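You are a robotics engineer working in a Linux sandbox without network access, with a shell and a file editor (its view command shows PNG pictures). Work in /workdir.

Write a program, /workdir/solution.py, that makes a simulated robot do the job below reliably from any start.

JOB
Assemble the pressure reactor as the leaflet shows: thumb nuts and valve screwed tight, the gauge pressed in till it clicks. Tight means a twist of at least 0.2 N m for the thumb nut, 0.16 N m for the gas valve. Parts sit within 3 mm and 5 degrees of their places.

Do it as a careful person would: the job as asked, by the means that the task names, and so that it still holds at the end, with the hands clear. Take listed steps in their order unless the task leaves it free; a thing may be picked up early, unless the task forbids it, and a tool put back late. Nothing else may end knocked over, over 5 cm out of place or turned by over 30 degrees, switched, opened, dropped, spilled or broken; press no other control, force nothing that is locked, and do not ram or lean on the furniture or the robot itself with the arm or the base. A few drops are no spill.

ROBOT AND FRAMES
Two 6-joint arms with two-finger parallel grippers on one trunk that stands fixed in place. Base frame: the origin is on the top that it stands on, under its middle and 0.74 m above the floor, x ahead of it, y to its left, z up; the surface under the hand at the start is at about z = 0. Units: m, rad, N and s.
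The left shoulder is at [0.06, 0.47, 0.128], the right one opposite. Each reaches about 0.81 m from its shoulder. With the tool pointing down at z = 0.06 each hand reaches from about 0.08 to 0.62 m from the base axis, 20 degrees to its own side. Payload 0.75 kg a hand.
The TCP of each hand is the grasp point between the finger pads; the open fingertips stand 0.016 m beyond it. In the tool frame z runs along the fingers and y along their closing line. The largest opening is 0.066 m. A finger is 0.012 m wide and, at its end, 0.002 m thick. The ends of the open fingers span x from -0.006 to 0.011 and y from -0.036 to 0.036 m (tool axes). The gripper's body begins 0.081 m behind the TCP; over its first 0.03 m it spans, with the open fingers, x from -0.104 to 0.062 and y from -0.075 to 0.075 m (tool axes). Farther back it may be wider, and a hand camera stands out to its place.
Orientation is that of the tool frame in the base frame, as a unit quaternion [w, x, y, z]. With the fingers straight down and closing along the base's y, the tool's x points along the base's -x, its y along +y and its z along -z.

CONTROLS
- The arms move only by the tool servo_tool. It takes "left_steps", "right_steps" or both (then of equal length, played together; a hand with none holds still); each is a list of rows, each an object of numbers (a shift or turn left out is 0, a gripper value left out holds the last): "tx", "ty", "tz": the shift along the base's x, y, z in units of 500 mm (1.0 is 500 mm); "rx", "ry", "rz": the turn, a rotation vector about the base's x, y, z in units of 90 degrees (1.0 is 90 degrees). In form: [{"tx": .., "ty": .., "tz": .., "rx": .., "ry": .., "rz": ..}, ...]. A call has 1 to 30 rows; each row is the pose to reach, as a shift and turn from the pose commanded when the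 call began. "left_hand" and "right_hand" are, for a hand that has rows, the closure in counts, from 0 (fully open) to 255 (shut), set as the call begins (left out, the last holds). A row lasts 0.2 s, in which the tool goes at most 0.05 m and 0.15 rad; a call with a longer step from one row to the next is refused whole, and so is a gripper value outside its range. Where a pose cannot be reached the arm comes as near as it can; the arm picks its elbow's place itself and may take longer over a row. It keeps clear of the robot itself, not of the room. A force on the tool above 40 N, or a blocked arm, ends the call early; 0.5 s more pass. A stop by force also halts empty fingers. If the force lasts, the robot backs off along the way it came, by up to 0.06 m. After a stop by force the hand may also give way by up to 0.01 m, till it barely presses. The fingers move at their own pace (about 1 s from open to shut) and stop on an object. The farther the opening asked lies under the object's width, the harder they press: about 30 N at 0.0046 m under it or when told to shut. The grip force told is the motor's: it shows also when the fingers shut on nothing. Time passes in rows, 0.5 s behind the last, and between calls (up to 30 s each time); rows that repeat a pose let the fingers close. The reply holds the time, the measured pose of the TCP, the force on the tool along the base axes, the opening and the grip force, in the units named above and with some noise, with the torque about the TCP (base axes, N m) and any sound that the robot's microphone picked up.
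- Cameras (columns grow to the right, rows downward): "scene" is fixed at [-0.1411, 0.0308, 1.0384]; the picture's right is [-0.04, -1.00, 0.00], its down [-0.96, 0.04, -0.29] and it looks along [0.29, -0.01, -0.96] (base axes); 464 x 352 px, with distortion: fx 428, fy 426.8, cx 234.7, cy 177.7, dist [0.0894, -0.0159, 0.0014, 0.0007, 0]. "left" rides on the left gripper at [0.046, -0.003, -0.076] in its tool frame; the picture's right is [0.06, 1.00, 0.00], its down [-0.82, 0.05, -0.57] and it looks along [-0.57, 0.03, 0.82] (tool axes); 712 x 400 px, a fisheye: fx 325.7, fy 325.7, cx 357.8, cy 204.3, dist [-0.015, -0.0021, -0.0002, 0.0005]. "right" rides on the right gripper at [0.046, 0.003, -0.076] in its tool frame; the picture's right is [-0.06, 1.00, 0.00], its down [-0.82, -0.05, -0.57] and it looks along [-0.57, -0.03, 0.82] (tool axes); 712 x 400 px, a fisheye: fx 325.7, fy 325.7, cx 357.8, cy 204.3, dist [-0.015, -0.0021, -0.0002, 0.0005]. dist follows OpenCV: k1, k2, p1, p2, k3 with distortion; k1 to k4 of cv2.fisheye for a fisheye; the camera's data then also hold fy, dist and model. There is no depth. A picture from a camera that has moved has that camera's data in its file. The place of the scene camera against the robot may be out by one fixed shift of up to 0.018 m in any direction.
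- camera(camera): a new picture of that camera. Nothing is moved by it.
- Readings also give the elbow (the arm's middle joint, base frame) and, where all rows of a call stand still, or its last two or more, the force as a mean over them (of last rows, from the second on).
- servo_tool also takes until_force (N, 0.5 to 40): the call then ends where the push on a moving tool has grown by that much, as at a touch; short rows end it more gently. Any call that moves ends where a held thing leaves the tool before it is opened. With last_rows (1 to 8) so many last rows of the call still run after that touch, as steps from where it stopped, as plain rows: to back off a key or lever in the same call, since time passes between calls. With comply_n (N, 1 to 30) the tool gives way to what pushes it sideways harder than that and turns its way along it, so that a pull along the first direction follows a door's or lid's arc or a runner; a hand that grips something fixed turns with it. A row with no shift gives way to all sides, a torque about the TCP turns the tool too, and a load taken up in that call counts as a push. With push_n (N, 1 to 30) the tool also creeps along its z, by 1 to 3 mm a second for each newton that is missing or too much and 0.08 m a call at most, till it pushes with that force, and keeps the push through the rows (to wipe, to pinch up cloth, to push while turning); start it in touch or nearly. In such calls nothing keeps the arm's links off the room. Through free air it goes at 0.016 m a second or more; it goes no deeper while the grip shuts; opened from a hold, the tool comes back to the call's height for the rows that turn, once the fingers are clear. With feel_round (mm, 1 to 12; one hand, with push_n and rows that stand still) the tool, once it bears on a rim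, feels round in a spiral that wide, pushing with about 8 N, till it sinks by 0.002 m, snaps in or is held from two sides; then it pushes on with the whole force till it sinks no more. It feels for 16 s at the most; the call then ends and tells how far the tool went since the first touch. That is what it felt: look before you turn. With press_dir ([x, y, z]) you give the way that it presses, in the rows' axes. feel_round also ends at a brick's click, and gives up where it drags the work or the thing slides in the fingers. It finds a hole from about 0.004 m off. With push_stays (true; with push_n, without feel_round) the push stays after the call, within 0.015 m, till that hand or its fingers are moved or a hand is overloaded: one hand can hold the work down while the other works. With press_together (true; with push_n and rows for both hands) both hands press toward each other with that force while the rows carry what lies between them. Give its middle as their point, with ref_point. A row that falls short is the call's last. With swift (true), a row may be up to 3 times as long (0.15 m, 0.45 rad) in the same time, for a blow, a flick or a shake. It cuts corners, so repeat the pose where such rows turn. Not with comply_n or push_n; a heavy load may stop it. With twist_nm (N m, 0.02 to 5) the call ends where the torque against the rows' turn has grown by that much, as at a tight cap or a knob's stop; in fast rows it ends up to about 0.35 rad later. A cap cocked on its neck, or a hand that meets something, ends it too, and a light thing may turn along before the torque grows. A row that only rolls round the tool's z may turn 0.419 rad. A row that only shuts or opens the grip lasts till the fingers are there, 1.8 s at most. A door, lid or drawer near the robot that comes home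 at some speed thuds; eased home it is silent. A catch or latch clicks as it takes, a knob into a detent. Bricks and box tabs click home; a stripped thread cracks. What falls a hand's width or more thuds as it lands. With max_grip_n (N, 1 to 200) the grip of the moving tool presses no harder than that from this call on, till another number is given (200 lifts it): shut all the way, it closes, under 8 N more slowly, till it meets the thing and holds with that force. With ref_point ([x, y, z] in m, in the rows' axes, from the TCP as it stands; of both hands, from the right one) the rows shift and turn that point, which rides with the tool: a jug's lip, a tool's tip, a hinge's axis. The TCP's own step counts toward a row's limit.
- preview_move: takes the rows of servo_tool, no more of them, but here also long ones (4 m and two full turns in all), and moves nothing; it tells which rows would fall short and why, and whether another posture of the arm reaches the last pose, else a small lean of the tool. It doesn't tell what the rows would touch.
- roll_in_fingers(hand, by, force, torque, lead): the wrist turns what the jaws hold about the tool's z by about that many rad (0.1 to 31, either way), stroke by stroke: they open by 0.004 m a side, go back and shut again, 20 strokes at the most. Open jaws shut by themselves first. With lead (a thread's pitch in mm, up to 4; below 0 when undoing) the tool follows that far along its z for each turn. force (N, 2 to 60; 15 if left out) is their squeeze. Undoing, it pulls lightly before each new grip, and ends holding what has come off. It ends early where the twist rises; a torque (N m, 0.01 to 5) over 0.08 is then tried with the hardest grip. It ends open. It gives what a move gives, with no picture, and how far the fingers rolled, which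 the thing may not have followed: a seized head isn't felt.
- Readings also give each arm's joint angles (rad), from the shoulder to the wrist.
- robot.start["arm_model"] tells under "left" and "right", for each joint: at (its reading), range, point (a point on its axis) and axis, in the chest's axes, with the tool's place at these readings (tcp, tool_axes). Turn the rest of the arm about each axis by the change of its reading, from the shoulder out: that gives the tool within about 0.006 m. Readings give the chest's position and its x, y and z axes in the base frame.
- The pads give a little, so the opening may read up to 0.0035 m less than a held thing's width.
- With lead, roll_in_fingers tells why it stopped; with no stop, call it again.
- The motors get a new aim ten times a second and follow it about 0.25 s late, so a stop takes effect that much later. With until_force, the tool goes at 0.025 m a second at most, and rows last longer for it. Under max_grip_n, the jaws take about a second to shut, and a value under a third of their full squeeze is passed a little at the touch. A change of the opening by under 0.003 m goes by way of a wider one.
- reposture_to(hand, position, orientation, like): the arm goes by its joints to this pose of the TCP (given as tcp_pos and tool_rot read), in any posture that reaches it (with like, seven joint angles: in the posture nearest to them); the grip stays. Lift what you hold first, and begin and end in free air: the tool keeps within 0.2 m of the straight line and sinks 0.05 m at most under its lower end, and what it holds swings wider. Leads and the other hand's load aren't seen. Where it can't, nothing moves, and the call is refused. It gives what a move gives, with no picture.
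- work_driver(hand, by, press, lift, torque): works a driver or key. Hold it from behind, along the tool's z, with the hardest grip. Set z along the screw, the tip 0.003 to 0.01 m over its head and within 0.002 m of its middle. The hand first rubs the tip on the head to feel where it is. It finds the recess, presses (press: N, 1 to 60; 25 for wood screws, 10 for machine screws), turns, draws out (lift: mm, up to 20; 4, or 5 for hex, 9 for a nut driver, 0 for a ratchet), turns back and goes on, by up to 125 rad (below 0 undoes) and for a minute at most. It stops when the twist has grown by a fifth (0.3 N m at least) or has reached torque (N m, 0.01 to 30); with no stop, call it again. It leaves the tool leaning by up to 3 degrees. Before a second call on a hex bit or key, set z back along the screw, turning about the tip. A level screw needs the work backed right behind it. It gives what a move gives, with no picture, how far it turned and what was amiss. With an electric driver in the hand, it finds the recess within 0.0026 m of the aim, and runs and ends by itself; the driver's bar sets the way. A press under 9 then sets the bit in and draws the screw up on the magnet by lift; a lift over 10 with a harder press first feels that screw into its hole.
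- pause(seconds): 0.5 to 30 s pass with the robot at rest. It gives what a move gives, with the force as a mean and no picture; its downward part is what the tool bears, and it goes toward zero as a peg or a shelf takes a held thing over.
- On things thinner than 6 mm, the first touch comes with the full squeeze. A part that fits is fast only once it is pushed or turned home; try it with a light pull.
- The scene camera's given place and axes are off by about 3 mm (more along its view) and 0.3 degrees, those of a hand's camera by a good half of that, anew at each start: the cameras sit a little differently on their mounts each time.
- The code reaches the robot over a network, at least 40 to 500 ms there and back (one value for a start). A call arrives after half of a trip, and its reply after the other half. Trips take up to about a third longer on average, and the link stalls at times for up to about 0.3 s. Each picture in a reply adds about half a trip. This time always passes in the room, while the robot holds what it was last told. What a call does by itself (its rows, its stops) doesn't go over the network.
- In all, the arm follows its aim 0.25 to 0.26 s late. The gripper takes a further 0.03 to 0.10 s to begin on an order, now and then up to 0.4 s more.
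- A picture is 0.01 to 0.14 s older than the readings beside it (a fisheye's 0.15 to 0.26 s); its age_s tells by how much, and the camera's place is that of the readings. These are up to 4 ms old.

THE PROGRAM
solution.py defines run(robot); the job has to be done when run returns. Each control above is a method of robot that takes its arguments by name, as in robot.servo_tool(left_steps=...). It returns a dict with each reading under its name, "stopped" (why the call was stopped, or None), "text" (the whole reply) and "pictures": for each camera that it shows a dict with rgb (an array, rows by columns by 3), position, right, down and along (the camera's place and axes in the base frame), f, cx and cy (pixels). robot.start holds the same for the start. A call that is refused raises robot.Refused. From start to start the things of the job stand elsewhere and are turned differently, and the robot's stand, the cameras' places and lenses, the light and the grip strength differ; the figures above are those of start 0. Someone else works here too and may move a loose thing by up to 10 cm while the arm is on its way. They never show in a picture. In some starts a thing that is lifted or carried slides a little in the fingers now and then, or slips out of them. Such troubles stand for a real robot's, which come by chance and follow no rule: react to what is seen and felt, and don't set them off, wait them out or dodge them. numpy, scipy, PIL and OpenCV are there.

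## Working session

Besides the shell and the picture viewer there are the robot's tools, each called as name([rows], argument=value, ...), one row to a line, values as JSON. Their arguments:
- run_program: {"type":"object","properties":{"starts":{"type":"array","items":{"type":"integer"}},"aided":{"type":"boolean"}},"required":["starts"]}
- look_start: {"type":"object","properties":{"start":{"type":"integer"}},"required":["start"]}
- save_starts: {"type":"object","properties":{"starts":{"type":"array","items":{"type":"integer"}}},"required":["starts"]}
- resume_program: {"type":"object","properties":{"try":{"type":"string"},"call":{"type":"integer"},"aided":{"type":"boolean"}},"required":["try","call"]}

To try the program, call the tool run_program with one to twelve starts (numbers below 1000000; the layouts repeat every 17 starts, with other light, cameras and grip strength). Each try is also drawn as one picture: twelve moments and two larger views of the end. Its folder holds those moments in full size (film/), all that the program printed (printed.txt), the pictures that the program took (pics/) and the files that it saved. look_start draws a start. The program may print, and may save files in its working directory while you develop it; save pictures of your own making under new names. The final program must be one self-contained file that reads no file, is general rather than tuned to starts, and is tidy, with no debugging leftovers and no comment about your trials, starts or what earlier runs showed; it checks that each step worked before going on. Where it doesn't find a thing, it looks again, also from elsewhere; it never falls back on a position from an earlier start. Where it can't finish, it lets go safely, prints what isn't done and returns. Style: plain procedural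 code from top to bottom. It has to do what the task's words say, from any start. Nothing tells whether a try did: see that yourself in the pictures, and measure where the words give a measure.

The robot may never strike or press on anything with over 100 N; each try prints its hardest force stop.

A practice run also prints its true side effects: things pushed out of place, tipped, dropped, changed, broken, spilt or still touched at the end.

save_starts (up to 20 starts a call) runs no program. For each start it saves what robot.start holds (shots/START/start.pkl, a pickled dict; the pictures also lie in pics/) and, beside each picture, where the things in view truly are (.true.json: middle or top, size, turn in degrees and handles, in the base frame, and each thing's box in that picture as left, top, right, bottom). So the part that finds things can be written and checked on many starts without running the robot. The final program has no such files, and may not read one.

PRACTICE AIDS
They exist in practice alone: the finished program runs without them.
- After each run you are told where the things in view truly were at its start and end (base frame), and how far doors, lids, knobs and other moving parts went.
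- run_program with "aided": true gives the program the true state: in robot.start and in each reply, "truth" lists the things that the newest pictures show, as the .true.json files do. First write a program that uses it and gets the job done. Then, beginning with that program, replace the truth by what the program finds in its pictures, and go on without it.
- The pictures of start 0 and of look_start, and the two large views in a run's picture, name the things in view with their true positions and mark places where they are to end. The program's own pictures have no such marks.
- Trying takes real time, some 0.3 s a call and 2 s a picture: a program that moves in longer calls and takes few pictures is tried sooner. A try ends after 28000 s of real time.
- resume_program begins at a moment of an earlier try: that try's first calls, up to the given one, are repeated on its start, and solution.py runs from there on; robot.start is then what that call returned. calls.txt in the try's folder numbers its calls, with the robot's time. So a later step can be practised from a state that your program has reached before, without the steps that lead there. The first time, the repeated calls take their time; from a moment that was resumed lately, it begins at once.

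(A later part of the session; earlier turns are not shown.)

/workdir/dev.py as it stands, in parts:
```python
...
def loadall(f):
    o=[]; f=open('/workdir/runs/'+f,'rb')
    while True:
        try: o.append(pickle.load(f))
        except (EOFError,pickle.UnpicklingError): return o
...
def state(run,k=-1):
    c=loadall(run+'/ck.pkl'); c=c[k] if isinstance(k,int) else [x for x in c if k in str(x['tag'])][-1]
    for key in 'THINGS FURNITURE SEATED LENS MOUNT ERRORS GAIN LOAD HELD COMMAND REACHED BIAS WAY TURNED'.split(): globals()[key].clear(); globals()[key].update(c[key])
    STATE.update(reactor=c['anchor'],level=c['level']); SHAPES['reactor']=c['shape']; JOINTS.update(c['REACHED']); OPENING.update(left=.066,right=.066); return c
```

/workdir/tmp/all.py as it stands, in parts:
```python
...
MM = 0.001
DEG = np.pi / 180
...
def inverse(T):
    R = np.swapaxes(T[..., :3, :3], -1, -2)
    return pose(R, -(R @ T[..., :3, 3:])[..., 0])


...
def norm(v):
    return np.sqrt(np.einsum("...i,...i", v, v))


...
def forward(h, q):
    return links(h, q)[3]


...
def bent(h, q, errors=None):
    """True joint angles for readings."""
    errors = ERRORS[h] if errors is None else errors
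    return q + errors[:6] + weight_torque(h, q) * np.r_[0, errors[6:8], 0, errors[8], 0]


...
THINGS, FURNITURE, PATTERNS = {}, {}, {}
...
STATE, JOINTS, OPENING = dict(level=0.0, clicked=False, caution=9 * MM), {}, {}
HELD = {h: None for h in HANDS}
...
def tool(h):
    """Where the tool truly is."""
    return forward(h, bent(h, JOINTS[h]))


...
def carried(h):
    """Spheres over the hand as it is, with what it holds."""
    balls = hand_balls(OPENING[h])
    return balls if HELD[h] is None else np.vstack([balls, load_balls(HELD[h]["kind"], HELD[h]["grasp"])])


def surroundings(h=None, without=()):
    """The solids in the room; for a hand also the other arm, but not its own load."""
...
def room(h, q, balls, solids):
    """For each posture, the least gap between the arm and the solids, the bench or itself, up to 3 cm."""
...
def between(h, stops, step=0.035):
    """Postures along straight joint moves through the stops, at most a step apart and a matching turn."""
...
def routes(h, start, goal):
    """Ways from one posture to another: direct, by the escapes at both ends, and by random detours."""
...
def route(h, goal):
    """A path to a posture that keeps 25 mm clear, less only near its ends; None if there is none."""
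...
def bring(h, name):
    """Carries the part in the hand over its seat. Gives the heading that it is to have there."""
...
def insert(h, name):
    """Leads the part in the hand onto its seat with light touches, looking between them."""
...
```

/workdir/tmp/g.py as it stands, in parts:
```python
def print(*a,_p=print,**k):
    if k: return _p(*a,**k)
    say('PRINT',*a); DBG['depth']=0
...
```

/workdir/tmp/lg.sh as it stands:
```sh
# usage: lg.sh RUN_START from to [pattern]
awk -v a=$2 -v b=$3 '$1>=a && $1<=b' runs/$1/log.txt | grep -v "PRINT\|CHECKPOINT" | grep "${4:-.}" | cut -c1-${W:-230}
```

```bash
cd /workdir && echo 141; sh tmp/lg.sh 038_start141 327 470 "PLAN\|SETB\|find\|grip\|STEP\|PUT_D\|SEARCH" | cut -c1-200; echo 140;  sh tmp/lg.sh 038_start140 295 735 "PLAN\|SETB\|find\|STEP\|PUT_D\|SEARCH" | cut -c1-220;  sh tmp/lg.sh 038_start140 305 322 | cut -c1-200; echo 143; sh tmp/lg.sh 038_start143 330 498 "PLAN\|SETB\|find\|STEP\|PUT_D\|SEARCH"| cut -c1-220;  sh tmp/lg.sh 038_start143 350 363 | cut -c1-200
```

```text
141
327 t668 c143 SETBACK in travel dropped on purpose
331 t674 c143 SEARCH fourth nut
338 t690 c145 find nut (array([133. , -14.8,   8.5]), 179, 0.83) TRUE [([0.256, -0.039, 0.15], 0), ([0.314, -0.039, 0.15], 0), ([0.134, -0.016, 0.016], 180), ([0.314, 0.019, 0.15], 0)]
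338 t690 c151 PLAN fourth nut right w 16.0 open 32.0 slant 120 at [133.  -14.8   8.5] relay (array([  92.5, -178.3,   12.7]), 90)
351 t725 c152   grip right 15.0 16.0 32.9 True
352 t727 c152 PUT_DOWN right
358 t740 c152 SEARCH fourth nut
366 t758 c155 find nut (array([  78.6, -200.6,   14. ]), 89, 0.78) TRUE [([0.256, -0.039, 0.15], 0), ([0.314, -0.039, 0.15], 0), ([0.087, -0.195, 0.013], 90), ([0.314, 0.019, 0.15], 0)]
366 t758 c156 PLAN fourth nut right w 25.2 open 41.2 slant 48 at [  78.6 -200.6   14. ] relay None
372 t773 c157   grip right 24.7 25.2 33.2 True
399 t814 c162 STEP put_on ('fourth nut',) True
399 t814 c168 PLAN valve right w 18.0 open 34.0 slant 24 at [340.  -46.3  32.7] relay None
410 t852 c170   grip right 16.9 18.0 33.0 True
411 t854 c171 SETBACK in travel the right arm has no free way
412 t857 c173 SETBACK in travel the right arm has no free way
413 t861 c173 PUT_DOWN right
419 t869 c174 SEARCH valve
427 t893 c177 find valve (array([342.8, -45.2,  31.8]), 0, 0.59) TRUE [([0.361, -0.05, 0.03], 0)]
427 t893 c182 PLAN valve right w 18.0 open 34.0 slant 24 at [342.8 -45.2  31.8] relay None
440 t925 c184   grip right 17.3 18.0 33.0 True
441 t927 c185 SETBACK in travel the right arm has no free way
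442 t930 c187 SETBACK in travel the right arm has no free way
443 t933 c187 PUT_DOWN right
449 t941 c187 SEARCH valve
457 t965 c191 find valve (array([344.7, -44.6,  32.3]), 0, 0.56) TRUE [([0.363, -0.049, 0.03], 0)]
457 t965 c198 PLAN valve right w 18.0 open 34.0 slant 12 at [344.7 -44.6  32.3] relay None
466 t995 c199   grip right 17.0 18.0 33.2 True
470 t1002 c201 SETBACK in travel dropped on purpose
140
295 t577 c146 SETBACK in travel dropped on purpose
299 t583 c146 SEARCH third nut
309 t605 c148 find nut (array([401.9, -17.7,  13.6]), 78, 0.73) TRUE [([0.187, -0.017, 0.016], 0), ([0.314, 0.119, 0.15], 0), ([0.256, 0.061, 0.15], 0), ([0.395, -0.016, 0.012], 75)]
309 t605 c153 PLAN third nut left w 25.2 open 34.2 slant 96 at [401.9 -17.7  13.6] relay (array([104.1, 133.5,  12.3]), 90)
322 t636 c154 SETBACK in pick the fingers missed the third nut
323 t638 c154 SEARCH third nut
331 t656 c156 find nut (array([402.5, -17.7,  13.7]), 75, 0.75) TRUE [([0.187, -0.017, 0.016], 0), ([0.314, 0.119, 0.15], 0), ([0.256, 0.061, 0.15], 0), ([0.395, -0.016, 0.012], 75)]
331 t656 c161 PLAN third nut right w 16.0 open 25.0 slant 96 at [402.5 -17.7  13.7] relay (array([ 104.1, -213.5,   12.3]), 90)
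342 t681 c162 PUT_DOWN right
349 t696 c162 SEARCH third nut
357 t713 c164 find nut (array([  86.8, -217. ,   14.7]), 75, 0.81) TRUE [([0.187, -0.017, 0.016], 0), ([0.314, 0.119, 0.15], 0), ([0.256, 0.061, 0.15], 0), ([0.095, -0.214, 0.012], 75)]
357 t713 c165 PLAN third nut right w 25.2 open 41.2 slant 24 at [  86.8 -217.    14.7] relay None
395 t779 c171 STEP put_on ('third nut',) True
395 t779 c173 PLAN fourth nut left w 25.2 open 41.2 slant 0 at [186.1 -18.2  24.9] relay None
412 t824 c175 SETBACK in travel dropped on purpose
416 t829 c175 SEARCH fourth nut
425 t855 c177 find nut None TRUE [([0.071, -0.176, 0.013], 90), ([0.314, 0.119, 0.15], 0), ([0.256, 0.061, 0.15], 0), ([0.314, 0.061, 0.15], 0)]
434 t882 c180 find nut None TRUE [([0.071, -0.176, 0.013], 90), ([0.314, 0.119, 0.15], 0), ([0.256, 0.061, 0.15], 0), ([0.314, 0.061, 0.15], 0)]
434 t882 c186 find nut None TRUE [([0.071, -0.176, 0.013], 90), ([0.314, 0.119, 0.15], 0), ([0.256, 0.061, 0.15], 0), ([0.314, 0.061, 0.15], 0)]
479 t986 c201 find nut (array([  62.7, -173.2,   13.9]), 88, 0.78) TRUE [([0.071, -0.176, 0.013], 90), ([0.314, 0.119, 0.15], 0), ([0.256, 0.061, 0.15], 0), ([0.314, 0.061, 0.15], 0)]
479 t986 c202 PLAN fourth nut right w 25.2 open 41.2 slant 48 at [  62.7 -173.2   13.9] relay None
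515 t1065 c209 STEP put_on ('fourth nut',) True
515 t1065 c213 PLAN valve left w 18.0 open 34.0 slant 24 at [352.   12.2  31.2] relay None
537 t1116 c215 SETBACK in travel dropped on purpose
541 t1121 c215 SEARCH valve
549 t1139 c222 find valve None TRUE [([0.363, 0.066, 0.021], 90)]
557 t1166 c232 find valve None TRUE [([0.363, 0.066, 0.021], 90)]
557 t1166 c239 find valve None TRUE [([0.363, 0.066, 0.021], 90)]
601 t1274 c261 find valve (array([348. ,  59.9,  27.9]), 92, 0.52) TRUE [([0.363, 0.066, 0.021], 90)]
601 t1274 c275 PLAN valve left w 18.0 open 27.0 slant 52 at [348.   59.9  27.9] relay None
640 t1372 c282 STEP put_on ('valve',) True
712 t1477 c284 STEP screw_down ('valve', 0.27) True
712 t1477 c285 PLAN gauge left w 21.6 open 37.6 slant 12 at [158.7  81.9  48.8] relay None
305 t596 c146   travel right [ 319.9 -104.8  141.9] [ 0.6 -0.8 -0.5]
308 t605 c146   travel right [169.1  37.7 146.2] [-1.5  0.6  3.9]
309 t605 c148 find nut (array([401.9, -17.7,  13.6]), 78, 0.73) TRUE [([0.187, -0.017, 0.016], 0), ([0.314, 0.119, 0.15], 0), ([0.256, 0.061, 0.15], 0), ([0.395, -0.016, 0.012], 75)]
309 t605 c153 PLAN third nut left w 25.2 open 34.2 slant 96 at [401.9 -17.7  13.6] relay (array([104.1, 133.5,  12.3]), 90)
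309 t605 c153 PICK third nut
310 t617 c153   travel right [ 171.1 -310.7  267.2] [ 1.1 -0.7 -2.8]
311 t622 c153   travel left [421.1  73.2 144.7] [ 0.2 -0.8  2.6]
312 t622 c154   fit#79 [84] nut m0.64 n62 d[-0.2 -3.3 -2.5] r[-0.2 -3.5 -1.5] e[0.3 1.  1.2]
313 t627 c154   travel left [379.4 -21.4  65. ] [-1.2 -1.8  1.2]
314 t627 c154   fit#80 [84, 85] nut m0.63 n193 d[1.2 2.7 3.9] r[ 0.4 -0.3 -1.3] e[0.1 0.1 0.2]
315 t629 c154   settle left 1 [-1.6 -0.4 -1.1] [0.4 0.3 1.2]  [-2.1, 4.1, -1.3]
320 t634 c154   settle left 5 [ 1.3 -1.1  5.3] [-0.3 -0.7 -0.8]  [1.8, -2.4, 20.3]
322 t636 c154   glide left [-1.6  1.2 -7.8]  [2.6, -2.8, -1.6] 35.1 
322 t636 c154 SETBACK in pick the fingers missed the third nut
143
340 t701 c149 SETBACK in send a part slipped out of the fingers
344 t707 c149 SEARCH second nut
351 t723 c151 find nut (array([ 422.7, -144.2,   16.4]), 88, 0.74) TRUE [([0.419, -0.136, 0.013], 90), ([0.118, -0.194, 0.016], 0), ([0.314, -0.031, 0.15], 0), ([0.162, -0.04, 0.016], 0)]
351 t723 c152 PLAN second nut right w 25.2 open 34.2 slant 48 at [ 422.7 -144.2   16.4] relay None
363 t753 c153 SETBACK in pick the fingers missed the second nut
364 t755 c153 SEARCH second nut
371 t771 c155 find nut (array([ 422.2, -144.3,   16.3]), 87, 0.68) TRUE [([0.419, -0.136, 0.013], 90), ([0.118, -0.194, 0.016], 0), ([0.314, -0.031, 0.15], 0), ([0.162, -0.04, 0.016], 0)]
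371 t771 c156 PLAN second nut right w 25.2 open 34.2 slant 48 at [ 422.2 -144.3   16.3] relay None
386 t800 c157 SETBACK in pick the fingers missed the second nut
387 t802 c157 SEARCH second nut
394 t818 c160 find nut (array([ 423. , -143.5,   16.4]), 88, 0.7) TRUE [([0.42, -0.135, 0.013], 90), ([0.118, -0.194, 0.016], 0), ([0.314, -0.031, 0.15], 0), ([0.162, -0.04, 0.016], 0)]
394 t818 c161 PLAN second nut right w 25.2 open 34.2 slant 48 at [ 423.  -143.5   16.4] relay None
405 t845 c162 SETBACK in pick the fingers missed the second nut
406 t847 c162 SEARCH second nut
413 t864 c165 find nut (array([ 423.7, -142.3,   16.6]), 88, 0.69) TRUE [([0.421, -0.134, 0.013], 90), ([0.118, -0.194, 0.016], 0), ([0.314, -0.031, 0.15], 0), ([0.162, -0.04, 0.016], 0)]
413 t864 c166 PLAN second nut right w 25.2 open 34.2 slant 48 at [ 423.7 -142.3   16.6] relay None
425 t892 c167 SETBACK in pick the fingers missed the second nut
426 t893 c167 SEARCH second nut
433 t910 c170 find nut (array([ 423.6, -142.6,   16.6]), 87, 0.72) TRUE [([0.421, -0.134, 0.013], 90), ([0.118, -0.194, 0.016], 0), ([0.314, -0.031, 0.15], 0), ([0.162, -0.04, 0.016], 0)]
433 t910 c171 PLAN second nut right w 25.2 open 34.2 slant 48 at [ 423.6 -142.6   16.6] relay None
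446 t938 c172 SETBACK in pick the fingers missed the second nut
447 t939 c172 SEARCH second nut
454 t956 c174 find nut (array([ 424.7, -141.5,   16.2]), 88, 0.7) TRUE [([0.422, -0.133, 0.013], 90), ([0.118, -0.194, 0.016], 0), ([0.314, -0.031, 0.15], 0), ([0.162, -0.04, 0.016], 0)]
454 t956 c181 PLAN second nut right w 16.0 open 25.0 slant 84 at [ 424.7 -141.5   16.2] relay (array([67.5, 58.3, 13.7]), 90)
461 t982 c182 PUT_DOWN right
468 t997 c183 SEARCH second nut
477 t1018 c186 find nut (array([81.8, 81.2, 15.9]), 89, 0.84) TRUE [([0.076, 0.071, 0.013], 90), ([0.118, -0.194, 0.016], 0), ([0.314, -0.031, 0.15], 0), ([0.162, -0.04, 0.016], 0)]
477 t1018 c187 PLAN second nut left w 25.2 open 41.2 slant 36 at [81.8 81.2 15.9] relay None
350 t723 c150   travel right [ 370.6 -229.3  142.6] [0.6 0.8 0.3]
351 t723 c151 find nut (array([ 422.7, -144.2,   16.4]), 88, 0.74) TRUE [([0.419, -0.136, 0.013], 90), ([0.118, -0.194, 0.016], 0), ([0.314, -0.031, 0.15], 0), ([0.162, -0.04, 0.016], 0)]
351 t723 c152 PLAN second nut right w 25.2 open 34.2 slant 48 at [ 422.7 -144.2   16.4] relay None
351 t723 c152 PICK second nut
353 t734 c152   travel right [ 408.3 -120.    85.6] [1.2 0.4 0.7]
354 t734 c153   fit#76 [88] nut m0.70 n114 d[-0.4 -0.6  0.5] r[-1.6 -0.5 -0. ] e[0.1 0.2 0.6]
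356 t745 c153   travel right [ 411.8 -187.1   54.7] [-1.  -1.8 -0.9]
357 t745 c153   fit#77 [88, 89] nut m0.74 n203 d[-0.3  0.1 -0. ] r[ 1.4  0.4 -0.4] e[0.1 0.1 0.1]
358 t746 c153   settle right 1 [-0.5 -0.6  0.1] [-1.2 -0.4  0. ]  [0.6, 1.2, 1.2]
361 t750 c153   settle right 3 [ 2.1 -0.2  4.1] [ 0.5 -0.6 -0.6]  [-9.5, -12.4, 16.3]
363 t753 c153   glide right [-0.6 -0.5 -4. ]  [2.6, 1.9, -1.8] 35.1 
363 t753 c153 SETBACK in pick the fingers missed the second nut
```

```bash
cd /workdir && cat > tmp/t31.py <<'E'
import sys; sys.path.insert(0,'/workdir')
import dev
from dev import *
run='038_start141'; c=state(run,'fourth nut'); print(c['n'])
c=[x for x in loadall(run+'/ck.pkl') if x['n']==399][-1]
F=loadall(run+'/fits.pkl'); f=[x for x in F if x['call']<411][-1]; M=[m for m in loadall(run+'/mov.pkl') if m['n']<=411]
for m in M: JOINTS[m['h']]=m['q']
h='right'; t=THINGS['valve']; t['pose']=f['t1'][0]['pose']; T0=forward(h,bent(h,M[-2]['q'])); t.update(grasp=inverse(T0)@t['pose'],width=.017,name='valve'); HELD[h]=t; OPENING[h]=.017; t['pose']=tool(h)@t['grasp']
def tr(h,goal):
    start=JOINTS[h]; print(start/DEG,goal/DEG); balls,solids=carried(h),surroundings(h); at=room(h,np.array([start,goal]),balls,solids); print(at*1e3); ends=forward(h,np.array([start,goal]))[:,:3,3]; print(ends*1e3)
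    for n,stops in enumerate(routes(h,start,goal)):
        path=between(h,stops); away=norm(forward(h,path)[:,None,:3,3]-ends); r=room(h,path,balls,solids); need=np.minimum((at+.15*away).min(1)-2*MM,.025); k=np.argmin(r-need)
        if n<40: print(n,len(path),k,(r[k]*1e3).round(1),(need[k]*1e3).round(1),(away[k]*1e3).round(),end=' | ')
    print(route(h,goal) is not None); raise SystemExit
dev.travel=tr; bring(h,'valve')
E
python3 tmp/t31.py
```

```text
399
[ 46.07  26.12  79.55  22.39  64.38 102.47] [ 56.2   29.07  46.55  21.32  96.61 106.81]
[19.09 30.  ]
[[366.49 -52.95 106.26]
 [285.13  -4.05 250.88]]
0 9 4 -8.0 25.0 [89. 86.] | 1 11 4 0.5 25.0 [100.  77.] | 2 8 3 -3.7 25.0 [87. 93.] | 3 11 3 1.2 25.0 [ 65. 114.] | 4 11 3 0.5 25.0 [88. 97.] | 5 9 4 -9.1 25.0 [90. 89.] | 6 17 4 -4.2 25.0 [96. 85.] | 7 11 3 6.2 25.0 [ 88. 100.] | 8 11 4 3.7 25.0 [102.  87.] | 9 12 2 14.2 25.0 [ 62. 126.] | 10 24 4 1.9 25.0 [102.  84.] | 11 16 3 4.0 25.0 [93. 97.] | 12 11 4 5.6 25.0 [100.  93.] | 13 12 2 14.2 25.0 [ 62. 126.] | 14 11 7 8.6 25.0 [134.  57.] | 15 24 3 7.3 25.0 [ 93. 100.] | 16 17 4 8.9 25.0 [102.  97.] | 17 13 2 14.2 25.0 [ 62. 126.] | 18 12 2 18.3 25.0 [ 55. 149.] | 19 18 3 14.6 25.0 [ 94. 107.] | 20 24 4 17.3 25.0 [109. 100.] | 21 17 2 14.2 25.0 [ 62. 126.] | 22 12 5 18.2 25.0 [123. 115.] | 23 18 3 14.6 25.0 [ 94. 107.] | 24 24 2 14.2 25.0 [ 62. 126.] | 25 17 2 18.3 25.0 [ 55. 149.] | 26 19 3 14.6 25.0 [ 94. 107.] | 27 25 2 18.3 25.0 [ 55. 149.] | 28 19 3 14.6 25.0 [ 94. 107.] | 29 25 3 14.6 25.0 [ 94. 107.] | 30 20 2 14.2 25.0 [ 62. 126.] | 31 62 2 14.2 25.0 [ 62. 126.] | 32 30 2 19.1 24.6 [ 50. 150.] | 33 39 2 18.3 25.0 [ 55. 149.] | 34 26 3 14.6 25.0 [ 94. 107.] | 35 38 4 -5.1 25.0 [95. 90.] | 36 22 4 -13.8 25.0 [ 92. 127.] | 37 41 2 14.2 25.0 [ 62. 126.] | 38 39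 3 14.6 25.0 [ 94. 107.] | 39 27 2 14.2 25.0 [ 62. 126.] | False
```

```bash
cd /workdir && cat src/i_stock.py; grep -n "def lowest" -A8 src/*.py; grep -n "def resting" -A8 src/*.py
```

```text
# ---------------------------------------------------------------- taking stock

NUTS = ("first nut", "second nut", "third nut", "fourth nut")
PARTS = ("head", "gasket", "liner", "lid", *NUTS, "valve", "gauge")
SUPPORTS = dict(board=(0,), head=(0.02, 0.012, 0), gasket=(0.026, 0.012, 0))
BENCH_BOX = np.array([[-0.06, -0.48, 0], [0.6, 0.54, 0.106]])


def kind_of(name):
    return name.split()[-1]


def find_parts(names, views, box, supports=None):
    """Looks for parts in a box of space, and notes those that it finds."""
    field = gather(views, *box, 4 * MM, joined(POLE, solids_of(THINGS.values())))
    for name in names:
        kind = kind_of(name)
        thing = find(kind, field, supports or SUPPORTS.get(kind, (0, 0.012)))
        if thing:
            THINGS[name] = thing
            if kind == "gasket" and abs(thing["pose"][2, 3] - 0.026) < 0.007:
                THINGS.setdefault("stand", body("stand", thing["pose"]))


def take_stock(views):
    """Finds the reactor, what stands round it and the parts."""
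    THINGS.clear()
    field = gather(views, (0.1, -0.6, 0), (0.7, 0.4, 0.125), 8 * MM, POLE)
    for kind in ("reactor", "leaflet"):
        thing = find(kind, field, [0])
        if thing is None:
            raise Setback(f"the {kind} wasn't found")
        THINGS[kind] = thing
    find_parts(("first board", "second board", *PARTS), views, BENCH_BOX)
    feet = np.array([lowest(solids_of([thing])) for thing in THINGS.values()])
    STATE["level"] = np.median(feet[np.argsort(np.abs(feet))[:7]])
    STATE["reactor"] = THINGS["reactor"]["pose"]
    behind, beside = THINGS["leaflet"]["pose"][0, 3], THINGS["reactor"]["pose"][1, 3]
    FURNITURE["wall"] = block((0, 200), (-900, 900), (0, 900), WHITE, shift(behind + 0.13, 0, 0), False)
    FURNITURE["equipment"] = joined(*[block((160, 900), ends, (0, 210), WHITE, shift(0, beside, 0), False)
                                      for ends in ((-900, -440), (580, 900))])


def search_round(name, place):
    """Looks for a part near the place where it was last, from several sides."""
    ring = apply(turn(2, np.arange(8) * 45 * DEG), np.array([[0.04, 0, 0.02], [0.1, 0, 0.02]])).reshape(-1, 3) + [*place[:2], 0]
    FURNITURE["unseen"] = block((-150, 150), (-150, 150), (0, 90), BLACK, shift(*place[:2], 0), False)
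    views = []
    for h in sorted(HANDS, key=lambda h: norm(SHOULDER[h] - place)):
        make_way(h)
        for _ in range(3):
            views += look_at(h, ring, solids_of(THINGS.values()), (0.25, 0.31), (45, 60, 75), views)
        find_parts([name], views, (np.r_[place[:2] - 0.16, 0], np.r_[place[:2] + 0.16, 0.106]))
        if name in THINGS:
            break
    del FURNITURE["unseen"]
    axis = THINGS["reactor"]["pose"][:2, 3]
    if name not in THINGS and norm(place[:2] - axis) < 0.15:
        find_parts([name], views, (np.r_[axis - 0.08, 0.1], np.r_[axis + 0.08, 0.24]), (0.112, 0.127, 0.14))


def search(name):
    """Finds a part that isn't where it was thought to be: first near there, then all over the bench."""
    if name in THINGS:
        search_round(name, middle(THINGS.pop(name)))
    if name not in THINGS:
        find_parts([name], [view for h in HANDS for view in sweep(h)], BENCH_BOX)
    if name not in THINGS:
        raise Setback(f"the {name} wasn't found")
src/e_find.py:70:def lowest(shape):
src/e_find.py-71-    """The height of a shape's lowest point."""
src/e_find.py-72-    up, half = np.abs(shape["pose"][:, 2, :3]), shape["half"]
src/e_find.py-73-    down = np.where(shape["round"], norm(up[:, :2]) * half[:, 0] + up[:, 2] * half[:, 2], (up * half).sum(1))
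src/e_find.py-74-    return (shape["pose"][:, 2, 3] - down).min()
src/e_find.py-75-
src/e_find.py-76-
src/e_find.py-77-def resting(kind, T):
src/e_find.py-78-    """The pose at which a thing in an attitude rests on the origin."""
src/e_find.py:77:def resting(kind, T):
src/e_find.py-78-    """The pose at which a thing in an attitude rests on the origin."""
src/e_find.py-79-    return shift(*-(T @ SHAPES[kind]["pose"][0])[:2, 3], -lowest(placed(SHAPES[kind], T))) @ T
src/e_find.py-80-
src/e_find.py-81-
src/e_find.py-82-def inner_points(kind):
src/e_find.py-83-    """Points spread through the solids of a kind of thing."""
src/e_find.py-84-    random = np.random.default_rng(0)
src/e_find.py-85-    spread = [(solid, apply(solid["pose"][0], random.uniform(-0.95, 0.95, (200, 3)) * solid["half"][0])) for solid in SHAPES[kind][:, None]]
--
src/e_find.py:140:def resting_doubt(T, shifts=5 * MM):
src/e_find.py-141-    """A thing that stands on its foot or its head can't lean."""
src/e_find.py-142-    lean = 0.015 if abs(T[2, 2]) > 0.995 else 0.15
src/e_find.py-143-    return [lean, lean, 0.2, shifts, shifts, 0.6 * shifts]
src/e_find.py-144-
src/e_find.py-145-
src/e_find.py-146-def find(kind, field, supports):
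src/e_find.py-147-    """The thing of this kind that best fits the pictures and isn't where a known thing is; None if none does."""
src/e_find.py-148-    known, points = joined(POLE, solids_of(THINGS.values())), inner_points(kind)
```

```bash
cd /workdir && cat src/e_find.py
```

```text
# ---------------------------------------------------------------- finding things

THINGS, FURNITURE, PATTERNS = {}, {}, {}
POLE = joined(drum(46, (0, 45), BLACK, edges=False), drum(40, (45, 115), BLACK, edges=False),
              drum(22, (0, 900), BLACK, shift(0, 0, 0.09) @ turn(1, -20 * DEG), False),
              *[drum(115, (0, 22), BLACK, shift(*SHOULDER[h][:2], 0), False) for h in HANDS])


def attitudes(tilts, headings, spins=(0,)):
    t, a, s = (np.array(values) * DEG for values in grid(tilts, headings, spins))
    return turn(2, a) @ turn(1, t) @ turn(2, s)


ROUND = range(0, 360, 24)
ANY_WAY = np.vstack([attitudes([0], range(0, 360, 15)), attitudes([55, 70, 90, 108, 125], ROUND, range(0, 360, 30))])
ATTITUDES = {
    "reactor": attitudes([0], range(-40, 50, 10)), "leaflet": attitudes([0], range(-12, 13, 4)),
    "board": attitudes([0], range(-90, 90, 5)),
    "head": np.vstack([attitudes([0], range(0, 90, 10)), attitudes([15], range(0, 360, 45), (0, 30, 60))]),
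    "liner": np.vstack([attitudes([0], [0]), attitudes([90], range(0, 360, 15))]),
    "lid": np.vstack([attitudes([0, 180], [0]), attitudes([25, 155], range(0, 360, 45))]),
    "gasket": np.vstack([attitudes([0], [0]), attitudes([15, 35], range(0, 360, 45))]),
    "nut": np.vstack([attitudes([0, 180], [0]), attitudes([78, 95], ROUND)]), "valve": ANY_WAY, "gauge": ANY_WAY,
}


def marks_in(view, blur):
    """For each pixel: its likeness to the materials, and the edges near it as a tensor."""
    rgb = cv2.GaussianBlur(view["rgb"].astype(np.float32), None, 0.8) * GAIN[view["hand"]]
    u, v = (cv2.Sobel(np.sqrt(rgb + 8), -1, *order) / 4 for order in ((1, 0), (0, 1)))
    tensor = np.stack([(u * u).sum(-1), (u * v).sum(-1), (v * v).sum(-1)], -1)
    tensor /= tensor[..., :1] + tensor[..., 2:] + 0.5
    return [cv2.GaussianBlur(maps, None, blur) for maps in (likeness(rgb)[..., WHITE:], tensor * max(1, 0.7 * blur))]


def depths_in(view, solids):
    """How far the view is free of the solids and the robot, at every fourth pixel."""
    h, camera = view["hand"], view["pose"]
    pixels = np.stack(np.meshgrid(*[np.arange(0, size, 4.0) for size in LENS[h]["size"]]), -1)
    directions = rays(h, pixels).reshape(-1, 3) @ camera[:3, :3].T
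    depth = cast(joined(solids, robot_in(view)), camera[:3, 3], directions)[0].reshape(pixels.shape[:2])
    return cv2.erode((depth.clip(max=0.6) * in_frame(h, pixels)).astype(np.float32), np.ones((3, 3)))


def gather(views, low, high, pitch, known):
    """Cuts a box into cells. For each: the level edges that the pictures show there, and the mean likeness to the materials."""
    x, y, z = (np.arange(a, b, pitch) for a, b in zip(low, high))
    sums = np.zeros((len(z), len(x) * len(y), 9), np.float32)
    layer = np.transpose(grid(x, y, [0.0])).astype(np.float32)
    for view in views:
        h, camera = view["hand"], view["pose"].astype(np.float32)
        (materials, edges), free = marks_in(view, 0.35 * pitch * LENS[h]["f"] / max(camera[2, 3], 0.15)), depths_in(view, known)
        for height, total in zip(z, sums):
            points = layer + np.float32(height * Z)
            pixels = project(h, camera, points)
            seen = np.flatnonzero(norm(points - camera[:3, 3]) < sample(free, pixels / 4))
            (a, b), (c, d) = (rate.reshape(-1, 2)[seen].T for rate in np.gradient(pixels.reshape(len(x), len(y), 2), axis=(0, 1)))
            uu, uv, vv = sample(edges, pixels[seen]).T
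            xx, yy = uu * a * a + 2 * uv * a * b + vv * b * b, uu * c * c + 2 * uv * c * d + vv * d * d
            xy, strength = uu * a * c + uv * (a * d + b * c) + vv * b * d, (uu + vv) / (xx + yy + 1e-9)
            total[seen] += np.c_[(yy - xx) * strength, -2 * xy * strength, sample(materials, pixels[seen]), np.ones_like(uu)]
    cells = (sums[..., :8] / (sums[..., 8:] + 0.7)).reshape(len(z), len(x), len(y), 8)
    dark = known[known["colour"] == BLACK]
    open_bench = np.min([distance(dark, layer + height * Z) for height in (0.03, 0.09)], 0) > 0.025
    return dict(low=np.array(low), pitch=pitch, cells=cells, views=views, open=open_bench.reshape(len(x), len(y)))


def lowest(shape):
    """The height of a shape's lowest point."""
    up, half = np.abs(shape["pose"][:, 2, :3]), shape["half"]
    down = np.where(shape["round"], norm(up[:, :2]) * half[:, 0] + up[:, 2] * half[:, 2], (up * half).sum(1))
    return (shape["pose"][:, 2, 3] - down).min()


def resting(kind, T):
    """The pose at which a thing in an attitude rests on the origin."""
    return shift(*-(T @ SHAPES[kind]["pose"][0])[:2, 3], -lowest(placed(SHAPES[kind], T))) @ T


def inner_points(kind):
    """Points spread through the solids of a kind of thing."""
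    random = np.random.default_rng(0)
    spread = [(solid, apply(solid["pose"][0], random.uniform(-0.95, 0.95, (200, 3)) * solid["half"][0])) for solid in SHAPES[kind][:, None]]
    return np.vstack([points[distance(solid, points) < 0][:24] for solid, points in spread])


def patterns(kind):
    """For each attitude of a resting thing: its pose, and the points, channels and weights that tell it in the cells."""
    if kind not in PATTERNS:
        shape, inner, PATTERNS[kind] = SHAPES[kind], inner_points(kind), []
        above, aslant = 2 * Z, apply(turn(2, np.arange(3) * 120 * DEG), np.array([[1.0, 0, 1.7]]))[:, 0]
        for T in ATTITUDES[kind]:
            T = resting(kind, T)
            solids = placed(shape, T)
            edge, tangents = outline(solids, above, norm(shape["half"][0]) / 12)
            level = (tangents[:, 0] + 1j * tangents[:, 1]) ** 2
            shown = (cast(solids, above, unit(edge - above))[0] > norm(edge - above) - 2 * MM) & (np.abs(level) > 0.6)
            edge, level = edge[shown], level[shown] / shown.sum()
            thirds = [apply(T, inner[k::3]) for k in range(3)]
            colours = np.hstack([solids["colour"][cast(solids, eye, unit(part - eye))[1]] for eye, part in zip(aslant, thirds)])
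            telling = np.where(colours == STEEL, 0.2, 1)
            PATTERNS[kind].append((T, np.vstack([edge, edge, *thirds]), np.r_[np.repeat([0, 1], len(edge)), np.maximum(colours, WHITE)],
                                   np.r_[level.real, level.imag, 0.6 * telling / telling.sum()]))
    return PATTERNS[kind]


def guesses(kind, field, supports):
    """Poses on the supports at which a kind of thing may rest, with their scores, best first."""
    cells, pitch = field["cells"], field["pitch"]
    cue = cv2.blur(cells[..., max(SHAPES[kind]["colour"][0], WHITE)].max(0), (2, 2))
    if kind in ("gasket", "gauge"):
        cue = 4 * cv2.blur(cue * field["open"], (13, 13))
    if kind == "gauge":
        cue *= 0.3 + cv2.dilate(cells[..., BRASS].max(0) * field["open"], np.ones((25, 25)))
    spots = np.argwhere(cue > 0.25)
    spots = spots[np.argsort(-cue[tuple(spots.T)])[:400000 // len(ATTITUDES[kind])]]
    found, starts = [], (spots @ cells.strides[1:3])[:, None] // 4
    for T, points, channels, weights in patterns(kind) if len(spots) else []:
        for support in supports:
            steps = np.round((points + Z * (support - field["low"][2])) / pitch).astype(int)[:, [2, 0, 1]]
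            use = (steps[:, 0] >= 0) & (steps[:, 0] < len(cells))
            scores = cells.take(starts + (steps @ cells.strides[:3] // 4 + channels)[use], mode="clip") @ weights[use]
            for _ in range(6):
                best = scores.argmax()
                found.append((scores[best], np.r_[field["low"][:2] + spots[best] * pitch, support], T))
                scores[np.abs(spots - spots[best]).max(1) * pitch < 0.02] = -1
    return ((score, shift(spot) @ T) for score, spot, T in sorted(found, key=lambda guess: -guess[0]))


def nearest_views(thing, views, count):
    """The pictures that show a thing best."""
    points, others = apply(thing["pose"], inner_points(thing["kind"])[::3]), [t for t in THINGS.values() if t is not thing]
    shown = [sight(view, points, joined(solids_of(others), robot_in(view)))[1].mean() / norm(view["pose"][:3, 3] - points[0])
             for view in views]
    return [views[k] for k in np.argsort(shown)[::-1][:count] if shown[k] > 0]


def resting_doubt(T, shifts=5 * MM):
    """A thing that stands on its foot or its head can't lean."""
    lean = 0.015 if abs(T[2, 2]) > 0.995 else 0.15
    return [lean, lean, 0.2, shifts, shifts, 0.6 * shifts]


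def find(kind, field, supports):
    """The thing of this kind that best fits the pictures and isn't where a known thing is; None if none does."""
    known, points = joined(POLE, solids_of(THINGS.values())), inner_points(kind)
    blurs = [6, 4, 3, 2, 1.5, 1.5] if field["pitch"] > 5 * MM else [3, 2.5, 2, 1.5, 1.2, 1.2]
    tried, rivals = [], []
    for score, T in guesses(kind, field, supports):
        enough = any(rival["match"] > 0.56 and (len(tried) >= 6 or score < 0.7 * rival["score"]) for rival in rivals)
        if enough or len(tried) == 20 or score < 0.25:
            break
        new = all(norm(apply(T, points) - other).mean() > 0.4 * norm(points.std(0)) for other in tried)
        if new and (distance(known, apply(T, points)) < -MM).mean() < 0.15:
            tried.append(apply(T, points))
            thing = dict(body(kind, T, resting_doubt(T, 1.3 * field["pitch"])), score=score)
            fit([thing], nearest_views(thing, field["views"], 6), blurs, THINGS.values())
            if thing["match"] > 0.48 and (distance(known, apply(thing["pose"], points)) < -2 * MM).mean() < 0.15:
                rivals.append(thing)
    most = max([thing["shown"] for thing in rivals], default=1)
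    return max(rivals, key=lambda thing: (thing["match"] - 0.35) * (thing["shown"] / most) ** 0.5 + 0.7 * thing["score"], default=None)
```

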